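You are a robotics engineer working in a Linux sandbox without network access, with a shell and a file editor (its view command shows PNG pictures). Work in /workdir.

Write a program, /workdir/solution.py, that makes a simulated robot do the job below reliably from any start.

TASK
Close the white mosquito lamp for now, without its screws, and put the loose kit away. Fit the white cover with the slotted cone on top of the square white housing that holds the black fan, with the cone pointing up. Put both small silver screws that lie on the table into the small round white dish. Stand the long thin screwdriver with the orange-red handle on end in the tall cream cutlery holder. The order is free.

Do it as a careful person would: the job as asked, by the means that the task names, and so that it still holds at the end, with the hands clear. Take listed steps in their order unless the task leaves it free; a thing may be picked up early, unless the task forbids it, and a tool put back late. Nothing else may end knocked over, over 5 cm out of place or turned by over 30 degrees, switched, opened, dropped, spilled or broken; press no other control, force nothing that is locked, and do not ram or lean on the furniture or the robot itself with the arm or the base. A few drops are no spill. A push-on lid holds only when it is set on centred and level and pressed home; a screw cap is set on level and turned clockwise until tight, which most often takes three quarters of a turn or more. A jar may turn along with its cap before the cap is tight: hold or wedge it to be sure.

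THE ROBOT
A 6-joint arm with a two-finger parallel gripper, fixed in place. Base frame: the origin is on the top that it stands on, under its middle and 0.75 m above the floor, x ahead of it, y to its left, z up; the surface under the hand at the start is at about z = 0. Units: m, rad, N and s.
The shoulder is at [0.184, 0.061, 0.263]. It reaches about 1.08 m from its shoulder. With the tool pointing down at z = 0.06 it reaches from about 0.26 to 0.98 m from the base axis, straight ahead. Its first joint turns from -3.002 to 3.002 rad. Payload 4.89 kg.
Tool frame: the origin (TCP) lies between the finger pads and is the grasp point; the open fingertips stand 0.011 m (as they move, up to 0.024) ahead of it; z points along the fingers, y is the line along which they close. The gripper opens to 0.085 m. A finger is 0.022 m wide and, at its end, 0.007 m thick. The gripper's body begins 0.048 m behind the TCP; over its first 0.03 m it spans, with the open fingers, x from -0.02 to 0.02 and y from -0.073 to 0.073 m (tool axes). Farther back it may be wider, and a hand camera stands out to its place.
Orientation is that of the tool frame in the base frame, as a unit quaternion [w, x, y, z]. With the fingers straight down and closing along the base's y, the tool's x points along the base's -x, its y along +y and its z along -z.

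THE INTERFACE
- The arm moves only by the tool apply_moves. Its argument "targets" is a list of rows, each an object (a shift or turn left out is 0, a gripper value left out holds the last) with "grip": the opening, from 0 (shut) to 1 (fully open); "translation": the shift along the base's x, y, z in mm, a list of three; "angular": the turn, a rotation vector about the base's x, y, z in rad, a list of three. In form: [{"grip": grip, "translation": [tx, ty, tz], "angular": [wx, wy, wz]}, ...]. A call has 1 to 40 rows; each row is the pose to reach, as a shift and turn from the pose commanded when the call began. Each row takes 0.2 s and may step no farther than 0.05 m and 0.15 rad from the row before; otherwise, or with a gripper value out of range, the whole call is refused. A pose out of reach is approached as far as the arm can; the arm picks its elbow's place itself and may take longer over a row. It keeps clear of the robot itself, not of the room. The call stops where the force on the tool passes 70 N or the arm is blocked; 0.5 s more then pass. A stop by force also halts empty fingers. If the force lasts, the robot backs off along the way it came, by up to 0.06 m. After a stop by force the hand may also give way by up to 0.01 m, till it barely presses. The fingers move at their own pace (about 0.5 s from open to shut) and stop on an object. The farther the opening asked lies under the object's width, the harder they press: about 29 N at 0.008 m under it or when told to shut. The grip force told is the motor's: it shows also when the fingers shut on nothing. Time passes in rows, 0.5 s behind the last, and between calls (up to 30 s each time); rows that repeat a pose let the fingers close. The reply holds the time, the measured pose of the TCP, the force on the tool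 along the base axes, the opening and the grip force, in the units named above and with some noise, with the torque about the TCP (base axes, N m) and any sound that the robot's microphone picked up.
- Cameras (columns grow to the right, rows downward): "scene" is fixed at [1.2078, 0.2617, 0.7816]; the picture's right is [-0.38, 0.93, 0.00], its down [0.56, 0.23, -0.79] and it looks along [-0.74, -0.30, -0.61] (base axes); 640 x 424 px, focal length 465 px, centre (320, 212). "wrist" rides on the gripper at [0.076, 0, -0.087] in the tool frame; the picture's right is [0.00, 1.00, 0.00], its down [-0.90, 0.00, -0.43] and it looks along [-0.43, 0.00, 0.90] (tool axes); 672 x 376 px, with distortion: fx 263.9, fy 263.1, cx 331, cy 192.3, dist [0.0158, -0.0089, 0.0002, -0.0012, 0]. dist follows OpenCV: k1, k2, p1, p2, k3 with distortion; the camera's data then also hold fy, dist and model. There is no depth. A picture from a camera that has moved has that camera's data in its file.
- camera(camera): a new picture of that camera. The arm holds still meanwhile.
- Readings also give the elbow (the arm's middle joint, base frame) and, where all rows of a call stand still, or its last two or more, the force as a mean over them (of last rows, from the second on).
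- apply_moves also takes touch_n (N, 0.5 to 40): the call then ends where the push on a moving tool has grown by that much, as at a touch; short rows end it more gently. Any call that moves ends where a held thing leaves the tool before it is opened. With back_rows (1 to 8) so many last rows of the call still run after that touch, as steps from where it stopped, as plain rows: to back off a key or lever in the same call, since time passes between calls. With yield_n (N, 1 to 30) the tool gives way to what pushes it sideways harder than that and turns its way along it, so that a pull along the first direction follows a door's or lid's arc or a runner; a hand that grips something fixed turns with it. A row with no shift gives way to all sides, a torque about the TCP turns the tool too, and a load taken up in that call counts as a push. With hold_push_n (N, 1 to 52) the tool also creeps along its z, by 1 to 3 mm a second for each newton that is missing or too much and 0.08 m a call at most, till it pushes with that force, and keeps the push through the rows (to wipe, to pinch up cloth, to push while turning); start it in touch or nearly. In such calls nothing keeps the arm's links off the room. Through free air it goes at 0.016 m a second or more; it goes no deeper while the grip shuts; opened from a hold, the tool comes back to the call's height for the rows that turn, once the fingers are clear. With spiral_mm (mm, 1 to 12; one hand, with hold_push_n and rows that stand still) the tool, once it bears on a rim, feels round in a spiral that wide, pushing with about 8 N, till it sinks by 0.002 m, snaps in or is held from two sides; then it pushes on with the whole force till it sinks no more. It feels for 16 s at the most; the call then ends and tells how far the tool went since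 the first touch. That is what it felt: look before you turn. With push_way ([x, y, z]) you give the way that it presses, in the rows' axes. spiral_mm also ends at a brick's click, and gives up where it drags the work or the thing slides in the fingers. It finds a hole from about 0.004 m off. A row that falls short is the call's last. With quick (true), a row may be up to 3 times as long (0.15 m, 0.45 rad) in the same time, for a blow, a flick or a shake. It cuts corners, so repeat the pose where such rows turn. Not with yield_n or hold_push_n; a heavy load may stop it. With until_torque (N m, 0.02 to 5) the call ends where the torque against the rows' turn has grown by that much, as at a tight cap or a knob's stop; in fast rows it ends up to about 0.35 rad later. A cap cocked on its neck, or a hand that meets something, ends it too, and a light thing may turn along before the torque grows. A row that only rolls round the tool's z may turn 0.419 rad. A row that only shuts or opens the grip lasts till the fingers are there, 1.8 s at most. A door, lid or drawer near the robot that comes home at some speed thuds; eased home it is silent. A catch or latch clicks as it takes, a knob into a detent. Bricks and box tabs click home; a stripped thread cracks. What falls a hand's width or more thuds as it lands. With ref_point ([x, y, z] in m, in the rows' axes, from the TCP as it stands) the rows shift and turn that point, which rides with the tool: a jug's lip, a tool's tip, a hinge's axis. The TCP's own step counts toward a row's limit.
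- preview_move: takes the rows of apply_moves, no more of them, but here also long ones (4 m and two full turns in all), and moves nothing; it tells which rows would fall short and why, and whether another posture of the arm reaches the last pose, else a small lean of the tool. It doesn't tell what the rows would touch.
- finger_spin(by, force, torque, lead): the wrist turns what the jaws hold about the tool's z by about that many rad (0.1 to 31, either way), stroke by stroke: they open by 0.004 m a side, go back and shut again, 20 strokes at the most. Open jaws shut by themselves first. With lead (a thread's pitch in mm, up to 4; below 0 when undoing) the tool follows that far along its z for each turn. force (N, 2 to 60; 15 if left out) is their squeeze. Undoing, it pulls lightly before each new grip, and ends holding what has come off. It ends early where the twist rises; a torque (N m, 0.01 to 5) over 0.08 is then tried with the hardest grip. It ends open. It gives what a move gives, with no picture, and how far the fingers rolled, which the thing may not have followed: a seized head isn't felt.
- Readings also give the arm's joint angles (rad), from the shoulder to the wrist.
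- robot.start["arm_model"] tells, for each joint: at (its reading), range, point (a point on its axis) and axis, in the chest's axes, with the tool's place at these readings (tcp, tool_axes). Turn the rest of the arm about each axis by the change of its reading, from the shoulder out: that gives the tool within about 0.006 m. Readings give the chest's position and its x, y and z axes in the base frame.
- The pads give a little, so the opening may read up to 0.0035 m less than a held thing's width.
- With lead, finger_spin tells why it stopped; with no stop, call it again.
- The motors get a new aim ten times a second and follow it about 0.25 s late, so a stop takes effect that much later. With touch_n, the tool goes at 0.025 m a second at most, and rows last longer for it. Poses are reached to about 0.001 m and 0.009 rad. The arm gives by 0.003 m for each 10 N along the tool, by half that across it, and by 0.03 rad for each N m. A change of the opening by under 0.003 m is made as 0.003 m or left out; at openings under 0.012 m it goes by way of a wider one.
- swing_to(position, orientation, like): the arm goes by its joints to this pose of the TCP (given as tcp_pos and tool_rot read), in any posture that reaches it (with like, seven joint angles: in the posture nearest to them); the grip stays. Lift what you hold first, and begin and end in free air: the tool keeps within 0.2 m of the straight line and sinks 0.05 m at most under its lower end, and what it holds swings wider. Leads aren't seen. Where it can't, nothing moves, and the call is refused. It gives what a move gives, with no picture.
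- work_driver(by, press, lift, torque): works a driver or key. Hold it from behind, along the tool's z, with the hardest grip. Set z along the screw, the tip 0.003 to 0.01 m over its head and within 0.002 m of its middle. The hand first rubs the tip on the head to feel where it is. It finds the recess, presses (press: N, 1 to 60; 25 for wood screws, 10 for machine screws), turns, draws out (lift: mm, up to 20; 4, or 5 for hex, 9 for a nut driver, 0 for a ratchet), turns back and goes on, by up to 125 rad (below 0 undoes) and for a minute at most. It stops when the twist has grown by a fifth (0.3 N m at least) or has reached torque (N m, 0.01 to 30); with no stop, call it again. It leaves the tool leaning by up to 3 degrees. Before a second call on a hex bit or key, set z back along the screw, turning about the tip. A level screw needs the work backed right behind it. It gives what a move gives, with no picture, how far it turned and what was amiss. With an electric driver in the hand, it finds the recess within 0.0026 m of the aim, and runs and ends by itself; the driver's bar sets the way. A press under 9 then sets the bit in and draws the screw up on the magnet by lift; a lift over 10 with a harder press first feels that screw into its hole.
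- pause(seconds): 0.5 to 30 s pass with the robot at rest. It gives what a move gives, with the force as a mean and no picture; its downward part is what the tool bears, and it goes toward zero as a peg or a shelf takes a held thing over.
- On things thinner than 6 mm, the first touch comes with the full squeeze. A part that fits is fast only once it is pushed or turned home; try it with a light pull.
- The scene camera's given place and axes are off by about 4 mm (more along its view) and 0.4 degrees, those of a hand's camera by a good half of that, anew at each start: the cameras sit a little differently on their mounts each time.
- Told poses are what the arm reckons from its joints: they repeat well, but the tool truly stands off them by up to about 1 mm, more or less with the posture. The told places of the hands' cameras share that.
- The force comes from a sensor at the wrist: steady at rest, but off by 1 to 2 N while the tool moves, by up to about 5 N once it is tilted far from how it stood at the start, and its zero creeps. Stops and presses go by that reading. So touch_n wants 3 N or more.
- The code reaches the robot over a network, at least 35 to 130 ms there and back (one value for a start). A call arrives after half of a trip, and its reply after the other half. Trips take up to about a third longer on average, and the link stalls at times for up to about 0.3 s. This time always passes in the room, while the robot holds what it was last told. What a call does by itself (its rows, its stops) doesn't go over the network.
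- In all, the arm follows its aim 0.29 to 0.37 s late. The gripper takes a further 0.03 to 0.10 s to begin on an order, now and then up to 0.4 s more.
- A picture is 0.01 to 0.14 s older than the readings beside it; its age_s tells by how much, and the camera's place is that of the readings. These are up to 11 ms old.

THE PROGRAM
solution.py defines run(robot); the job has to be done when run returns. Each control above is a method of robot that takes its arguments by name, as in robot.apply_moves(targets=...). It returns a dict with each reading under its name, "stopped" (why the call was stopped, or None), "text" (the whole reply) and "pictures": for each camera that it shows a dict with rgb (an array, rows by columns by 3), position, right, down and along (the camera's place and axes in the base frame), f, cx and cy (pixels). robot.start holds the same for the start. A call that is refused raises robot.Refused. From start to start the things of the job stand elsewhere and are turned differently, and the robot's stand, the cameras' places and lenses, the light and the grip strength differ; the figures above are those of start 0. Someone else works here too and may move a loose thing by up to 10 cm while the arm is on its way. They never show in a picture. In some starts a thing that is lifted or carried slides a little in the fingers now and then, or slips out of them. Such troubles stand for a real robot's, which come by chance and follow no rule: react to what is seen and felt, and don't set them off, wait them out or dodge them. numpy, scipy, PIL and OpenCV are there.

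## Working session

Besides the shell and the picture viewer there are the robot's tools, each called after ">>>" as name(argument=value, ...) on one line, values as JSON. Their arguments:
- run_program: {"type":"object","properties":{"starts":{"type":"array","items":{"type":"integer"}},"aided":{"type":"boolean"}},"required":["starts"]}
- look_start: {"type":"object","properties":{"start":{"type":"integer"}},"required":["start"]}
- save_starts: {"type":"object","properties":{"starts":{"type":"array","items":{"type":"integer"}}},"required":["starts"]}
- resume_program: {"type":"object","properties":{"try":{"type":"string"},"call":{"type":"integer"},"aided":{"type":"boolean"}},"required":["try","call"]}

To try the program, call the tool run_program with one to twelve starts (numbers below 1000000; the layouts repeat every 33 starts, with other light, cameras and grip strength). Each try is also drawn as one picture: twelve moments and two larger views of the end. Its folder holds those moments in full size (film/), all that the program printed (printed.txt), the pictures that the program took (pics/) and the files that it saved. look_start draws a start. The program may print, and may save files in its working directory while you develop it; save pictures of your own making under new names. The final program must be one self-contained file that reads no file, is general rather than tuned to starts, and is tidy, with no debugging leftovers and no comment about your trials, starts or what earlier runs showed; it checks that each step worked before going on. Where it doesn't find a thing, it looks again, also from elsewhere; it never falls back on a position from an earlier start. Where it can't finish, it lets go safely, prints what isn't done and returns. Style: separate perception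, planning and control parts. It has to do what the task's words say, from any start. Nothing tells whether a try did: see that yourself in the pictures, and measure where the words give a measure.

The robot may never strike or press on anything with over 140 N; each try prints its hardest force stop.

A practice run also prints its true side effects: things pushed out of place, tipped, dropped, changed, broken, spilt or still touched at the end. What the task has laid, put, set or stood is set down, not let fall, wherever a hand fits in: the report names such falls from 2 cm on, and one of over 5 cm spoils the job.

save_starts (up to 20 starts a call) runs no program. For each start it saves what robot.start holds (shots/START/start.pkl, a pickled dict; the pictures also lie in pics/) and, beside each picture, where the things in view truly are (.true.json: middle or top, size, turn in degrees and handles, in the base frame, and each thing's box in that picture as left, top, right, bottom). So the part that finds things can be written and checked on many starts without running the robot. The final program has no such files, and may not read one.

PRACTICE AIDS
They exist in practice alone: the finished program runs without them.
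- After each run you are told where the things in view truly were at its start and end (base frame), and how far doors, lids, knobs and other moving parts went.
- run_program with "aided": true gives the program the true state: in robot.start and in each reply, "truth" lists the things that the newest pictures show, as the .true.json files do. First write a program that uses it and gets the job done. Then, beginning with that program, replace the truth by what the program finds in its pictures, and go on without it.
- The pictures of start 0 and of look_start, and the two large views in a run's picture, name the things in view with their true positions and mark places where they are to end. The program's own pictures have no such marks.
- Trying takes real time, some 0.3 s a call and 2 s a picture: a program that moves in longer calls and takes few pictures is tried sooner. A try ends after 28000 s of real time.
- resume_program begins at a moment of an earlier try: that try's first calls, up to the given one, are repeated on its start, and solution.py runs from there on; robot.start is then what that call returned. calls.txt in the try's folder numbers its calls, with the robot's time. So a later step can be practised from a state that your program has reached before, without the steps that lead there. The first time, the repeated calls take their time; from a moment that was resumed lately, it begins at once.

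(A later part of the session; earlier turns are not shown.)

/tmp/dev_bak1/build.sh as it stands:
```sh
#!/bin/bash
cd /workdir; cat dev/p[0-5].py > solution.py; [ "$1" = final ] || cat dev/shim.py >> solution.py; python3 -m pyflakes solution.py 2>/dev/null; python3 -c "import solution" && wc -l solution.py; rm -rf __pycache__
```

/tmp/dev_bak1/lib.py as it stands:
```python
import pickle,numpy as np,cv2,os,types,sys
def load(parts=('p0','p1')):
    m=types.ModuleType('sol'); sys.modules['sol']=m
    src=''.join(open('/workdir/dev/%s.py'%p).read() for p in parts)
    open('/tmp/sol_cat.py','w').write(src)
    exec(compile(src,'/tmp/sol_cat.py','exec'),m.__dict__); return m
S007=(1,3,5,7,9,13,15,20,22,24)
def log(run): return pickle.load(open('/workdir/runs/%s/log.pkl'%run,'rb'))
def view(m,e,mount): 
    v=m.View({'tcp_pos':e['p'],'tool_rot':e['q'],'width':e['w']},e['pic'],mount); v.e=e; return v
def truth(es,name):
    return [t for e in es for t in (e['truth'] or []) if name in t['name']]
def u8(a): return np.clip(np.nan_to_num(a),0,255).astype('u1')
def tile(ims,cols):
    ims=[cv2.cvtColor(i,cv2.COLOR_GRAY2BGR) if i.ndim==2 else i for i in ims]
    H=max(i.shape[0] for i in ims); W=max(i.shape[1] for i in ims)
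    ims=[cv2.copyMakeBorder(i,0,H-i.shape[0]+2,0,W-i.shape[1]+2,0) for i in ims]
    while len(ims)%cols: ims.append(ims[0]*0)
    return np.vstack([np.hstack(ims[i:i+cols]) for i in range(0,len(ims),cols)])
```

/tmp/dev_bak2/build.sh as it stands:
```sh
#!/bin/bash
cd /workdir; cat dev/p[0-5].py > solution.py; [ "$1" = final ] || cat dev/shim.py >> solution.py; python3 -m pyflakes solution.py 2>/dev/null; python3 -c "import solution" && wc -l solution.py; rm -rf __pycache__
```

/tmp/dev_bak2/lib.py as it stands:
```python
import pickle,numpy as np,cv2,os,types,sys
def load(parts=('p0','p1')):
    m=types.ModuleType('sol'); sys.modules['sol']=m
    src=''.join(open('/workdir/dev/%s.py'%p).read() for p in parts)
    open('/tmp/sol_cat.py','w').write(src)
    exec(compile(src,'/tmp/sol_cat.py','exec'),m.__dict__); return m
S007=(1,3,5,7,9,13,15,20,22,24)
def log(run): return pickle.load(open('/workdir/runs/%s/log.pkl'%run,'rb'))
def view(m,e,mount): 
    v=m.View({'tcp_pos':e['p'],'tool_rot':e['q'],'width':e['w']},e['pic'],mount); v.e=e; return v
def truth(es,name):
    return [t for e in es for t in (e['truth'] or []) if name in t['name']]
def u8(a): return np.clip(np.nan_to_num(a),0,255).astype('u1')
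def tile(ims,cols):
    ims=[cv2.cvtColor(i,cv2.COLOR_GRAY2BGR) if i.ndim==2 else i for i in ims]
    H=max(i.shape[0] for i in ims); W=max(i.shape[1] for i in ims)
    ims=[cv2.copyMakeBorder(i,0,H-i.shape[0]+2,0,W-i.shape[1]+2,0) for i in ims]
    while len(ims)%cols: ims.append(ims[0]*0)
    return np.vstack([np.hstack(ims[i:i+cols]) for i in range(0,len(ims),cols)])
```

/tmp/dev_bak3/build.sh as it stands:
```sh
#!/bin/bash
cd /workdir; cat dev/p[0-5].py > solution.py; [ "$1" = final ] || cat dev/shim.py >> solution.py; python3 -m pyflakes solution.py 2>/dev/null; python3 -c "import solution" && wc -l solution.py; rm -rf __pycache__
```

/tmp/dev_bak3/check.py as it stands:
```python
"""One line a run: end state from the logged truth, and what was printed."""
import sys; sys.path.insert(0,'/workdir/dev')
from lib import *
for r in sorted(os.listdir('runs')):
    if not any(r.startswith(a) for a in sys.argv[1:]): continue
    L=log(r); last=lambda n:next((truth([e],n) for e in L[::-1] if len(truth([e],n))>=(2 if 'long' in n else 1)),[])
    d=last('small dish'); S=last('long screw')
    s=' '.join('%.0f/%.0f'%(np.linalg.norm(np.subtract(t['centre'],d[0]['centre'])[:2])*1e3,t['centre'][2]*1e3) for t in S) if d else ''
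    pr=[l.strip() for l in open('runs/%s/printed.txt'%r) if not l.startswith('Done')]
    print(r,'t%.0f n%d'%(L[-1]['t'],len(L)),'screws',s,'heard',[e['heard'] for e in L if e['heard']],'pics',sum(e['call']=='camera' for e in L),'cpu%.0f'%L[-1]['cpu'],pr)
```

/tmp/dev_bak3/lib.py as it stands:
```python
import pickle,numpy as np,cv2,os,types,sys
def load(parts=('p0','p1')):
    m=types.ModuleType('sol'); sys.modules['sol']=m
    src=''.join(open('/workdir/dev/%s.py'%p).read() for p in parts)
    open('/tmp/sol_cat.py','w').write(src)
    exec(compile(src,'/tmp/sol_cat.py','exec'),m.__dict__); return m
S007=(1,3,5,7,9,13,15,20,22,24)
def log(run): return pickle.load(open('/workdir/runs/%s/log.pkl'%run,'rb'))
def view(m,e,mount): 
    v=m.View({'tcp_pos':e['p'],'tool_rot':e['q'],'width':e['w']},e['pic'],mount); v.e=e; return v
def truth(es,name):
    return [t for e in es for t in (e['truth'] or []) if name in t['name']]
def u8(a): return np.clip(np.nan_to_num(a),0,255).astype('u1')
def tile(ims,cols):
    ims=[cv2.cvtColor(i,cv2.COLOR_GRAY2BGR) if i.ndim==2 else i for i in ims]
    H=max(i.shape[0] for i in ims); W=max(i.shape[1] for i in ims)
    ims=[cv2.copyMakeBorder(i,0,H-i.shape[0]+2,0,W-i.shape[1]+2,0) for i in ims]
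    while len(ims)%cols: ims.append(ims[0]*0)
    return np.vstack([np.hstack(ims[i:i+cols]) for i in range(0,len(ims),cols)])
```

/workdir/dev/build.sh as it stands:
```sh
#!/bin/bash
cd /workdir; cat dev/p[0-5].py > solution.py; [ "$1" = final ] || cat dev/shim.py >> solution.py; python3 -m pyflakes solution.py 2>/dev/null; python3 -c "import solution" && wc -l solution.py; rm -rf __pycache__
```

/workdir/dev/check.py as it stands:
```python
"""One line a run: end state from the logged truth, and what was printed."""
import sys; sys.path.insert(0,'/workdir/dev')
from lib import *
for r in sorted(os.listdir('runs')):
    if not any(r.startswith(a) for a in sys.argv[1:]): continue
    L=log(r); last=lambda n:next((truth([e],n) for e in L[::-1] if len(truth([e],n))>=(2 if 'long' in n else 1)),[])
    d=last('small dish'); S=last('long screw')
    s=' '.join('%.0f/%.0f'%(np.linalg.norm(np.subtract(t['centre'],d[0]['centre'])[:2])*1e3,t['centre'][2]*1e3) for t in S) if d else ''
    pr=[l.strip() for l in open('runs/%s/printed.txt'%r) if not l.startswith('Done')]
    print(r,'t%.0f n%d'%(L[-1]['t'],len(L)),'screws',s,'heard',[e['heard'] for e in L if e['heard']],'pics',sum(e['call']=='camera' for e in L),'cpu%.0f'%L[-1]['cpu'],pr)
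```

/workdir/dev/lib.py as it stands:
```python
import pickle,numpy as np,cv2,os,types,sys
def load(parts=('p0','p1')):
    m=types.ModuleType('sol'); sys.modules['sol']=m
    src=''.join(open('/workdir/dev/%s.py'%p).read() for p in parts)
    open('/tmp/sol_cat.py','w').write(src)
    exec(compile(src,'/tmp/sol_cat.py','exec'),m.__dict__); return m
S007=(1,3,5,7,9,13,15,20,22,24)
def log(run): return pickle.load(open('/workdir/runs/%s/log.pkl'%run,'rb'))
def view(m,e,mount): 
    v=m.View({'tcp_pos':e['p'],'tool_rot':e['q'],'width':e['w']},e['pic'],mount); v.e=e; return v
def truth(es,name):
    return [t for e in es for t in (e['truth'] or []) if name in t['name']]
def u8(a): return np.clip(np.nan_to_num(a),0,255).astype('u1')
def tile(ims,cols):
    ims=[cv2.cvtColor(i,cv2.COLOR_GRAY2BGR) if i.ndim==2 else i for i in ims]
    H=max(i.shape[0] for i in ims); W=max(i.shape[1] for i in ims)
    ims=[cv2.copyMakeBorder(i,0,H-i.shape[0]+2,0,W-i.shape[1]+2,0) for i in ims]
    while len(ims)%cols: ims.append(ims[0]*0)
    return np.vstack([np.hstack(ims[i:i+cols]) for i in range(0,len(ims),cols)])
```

View /workdir/runs/027_start47/film.png

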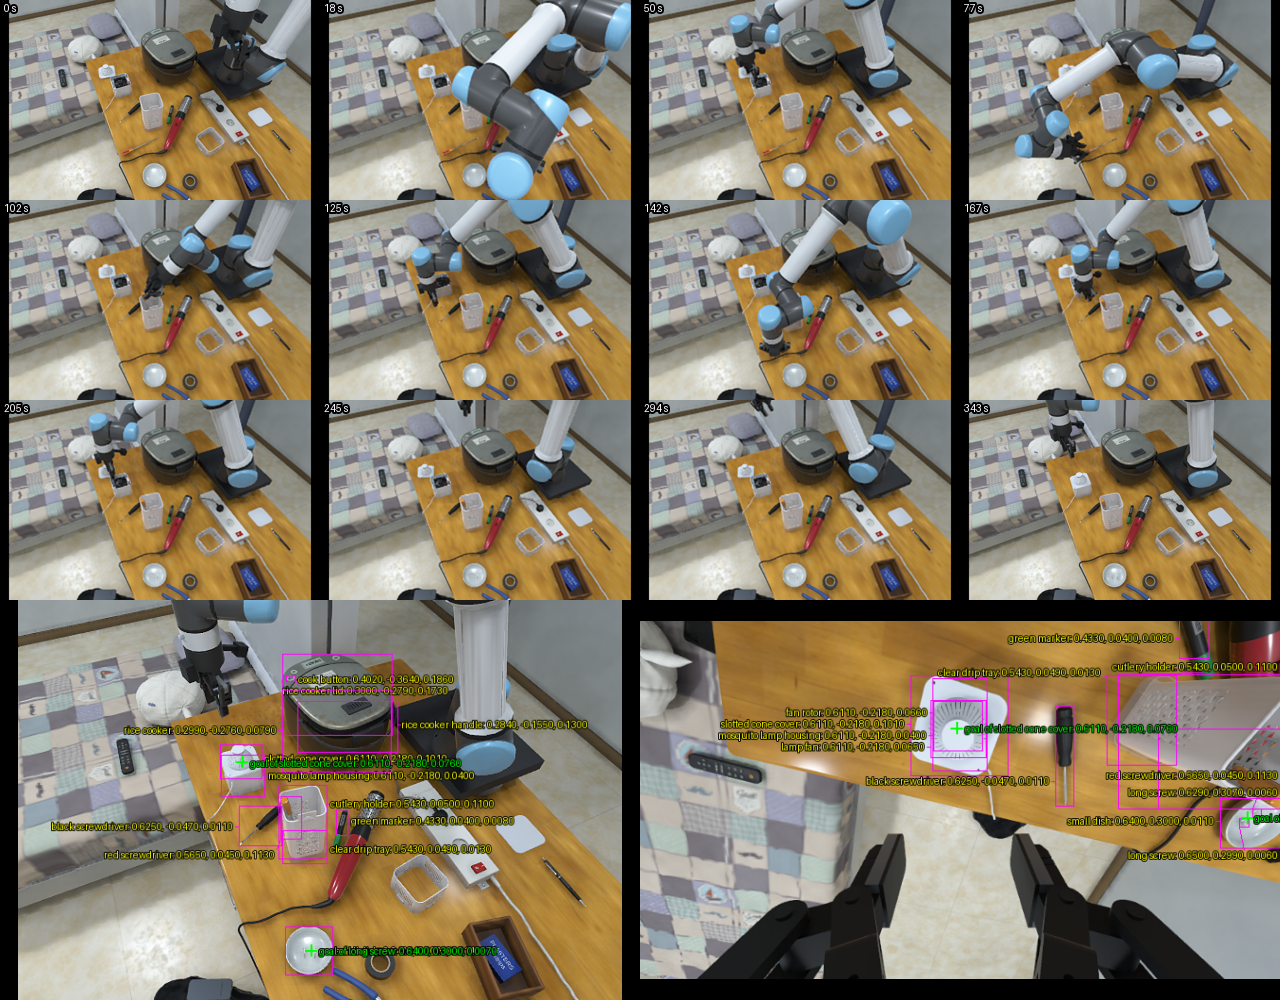

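```bash
cd /workdir && cat > dev/dishcheck.py <<'EOF'
"""Montage per run: the last close view of the dish (from pics/), and the dish in the final scene frame."""
import sys, os, json, glob, re, numpy as np, cv2
tiles=[]
for r in sorted(os.listdir('runs')):
    if not any(r.startswith(a) for a in sys.argv[1:]): continue
    best=None
    for j in sorted(glob.glob(f'runs/{r}/pics/*_wrist.json')):
        d=json.load(open(j)); p=np.array(d['position'])
        if p[1]>0.15 and p[2]<0.26 and p[0]>0.5: best=j
    im=cv2.imread(best.replace('.json','.png'))
    c=im[30:270,211:451] 
    c=cv2.resize(c,(320,320),interpolation=cv2.INTER_CUBIC)
    cv2.putText(c,r+' '+os.path.basename(best)[:3],(4,16),0,0.55,(255,0,0),2)
    tiles.append(c)
while len(tiles)%4: tiles.append(np.zeros_like(tiles[0]))
cv2.imwrite('dev/m1.png',np.vstack([np.hstack(tiles[i:i+4]) for i in range(0,len(tiles),4)]))
EOF
python3 dev/dishcheck.py 027; python3 dev/check.py 027
```

```text
027_start43 t282 n150 screws  heard ['snap'] pics 33 cpu27 []
027_start44 t278 n151 screws  heard ['snap'] pics 33 cpu26 []
027_start45 t285 n151 screws  heard ['snap'] pics 33 cpu26 []
027_start46 t272 n150 screws  heard ['snap'] pics 33 cpu25 []
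027_start47 t343 n195 screws  heard ['snap'] pics 46 cpu38 ['it slipped out of the fingers']
027_start48 t294 n158 screws  heard ['snap'] pics 35 cpu27 []
027_start49 t294 n161 screws  heard ['snap'] pics 36 cpu26 []
027_start51 t300 n156 screws  heard ['snap'] pics 34 cpu28 []
027_start52 t319 n167 screws  heard ['snap'] pics 37 cpu29 []
027_start53 t292 n154 screws  heard ['snap'] pics 34 cpu26 []
027_start55 t318 n157 screws  heard ['snap'] pics 34 cpu29 []
027_start58 t291 n152 screws  heard ['snap'] pics 33 cpu29 []
```

View /workdir/dev/m1.png

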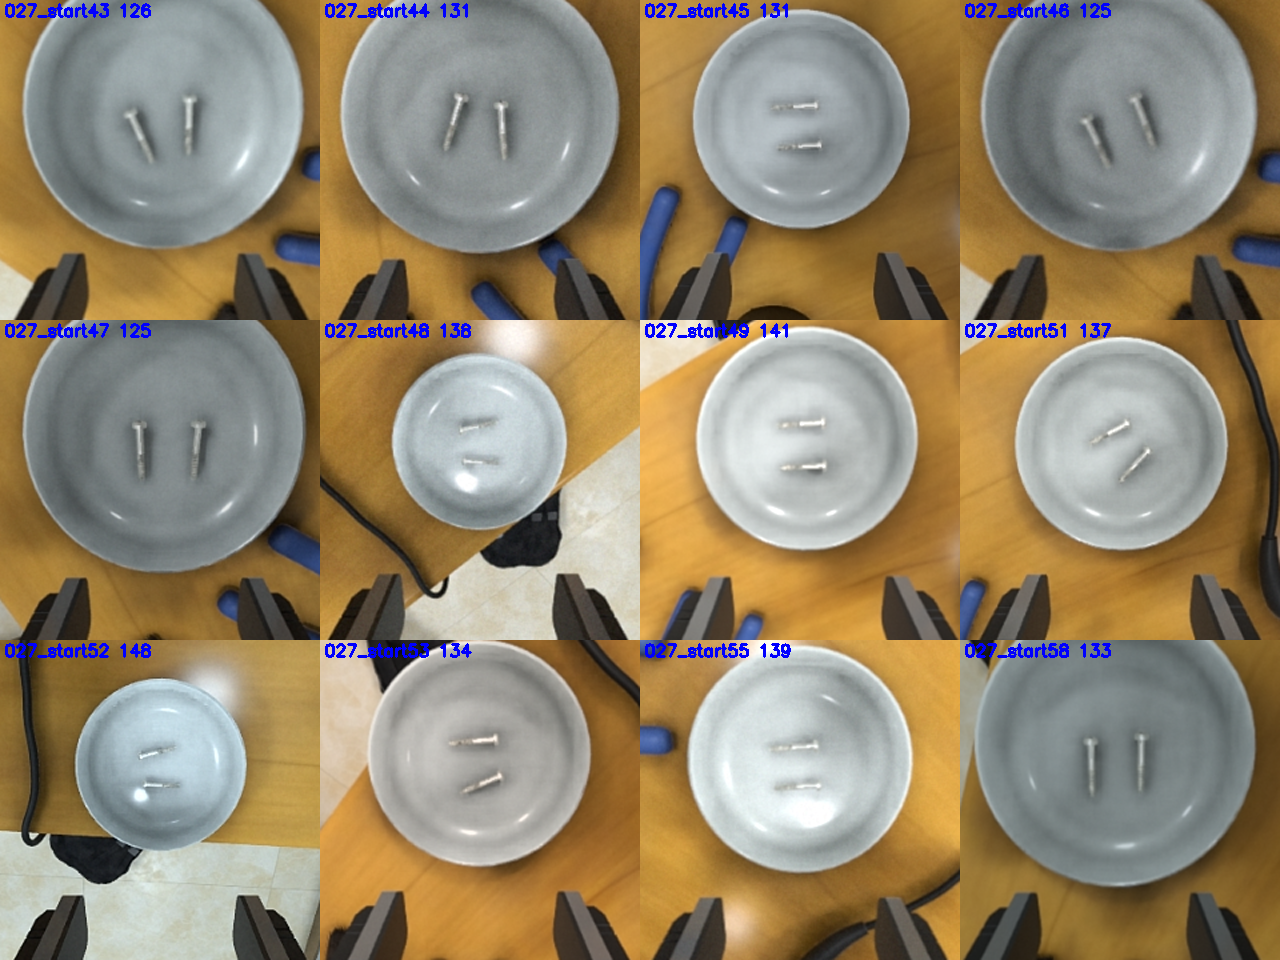

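```bash
cd /workdir && dev/build.sh final && tail -12 solution.py && grep -n "open(\|pickle\|truth\|import " solution.py; md5sum solution.py; cp solution.py /tmp/solution_final_a.py
```

```text
1494 solution.py
        except Trouble as trouble:
            print(f"The hand could not withdraw: {trouble}")


def run(robot):
    job = Job(robot)
    for name, step in (("stand the screwdriver in the cutlery holder", job.stand_driver),
                       ("put both screws into the dish", job.put_screws_away),
                       ("fit the cover on the housing", job.close_lamp)):
        trouble = job.attempt(step)
        print(f"Done: {name}" if trouble is None else f"NOT done: {name} ({trouble})")
    job.withdraw()
6:from dataclasses import dataclass, replace
7:from itertools import chain, product
9:import cv2
10:import numpy as np
11:from scipy import ndimage
12:from scipy.optimize import least_squares
13:from scipy.spatial.transform import Rotation
e6f583ae2ec087f54238379a0e66c7e2  solution.py
```

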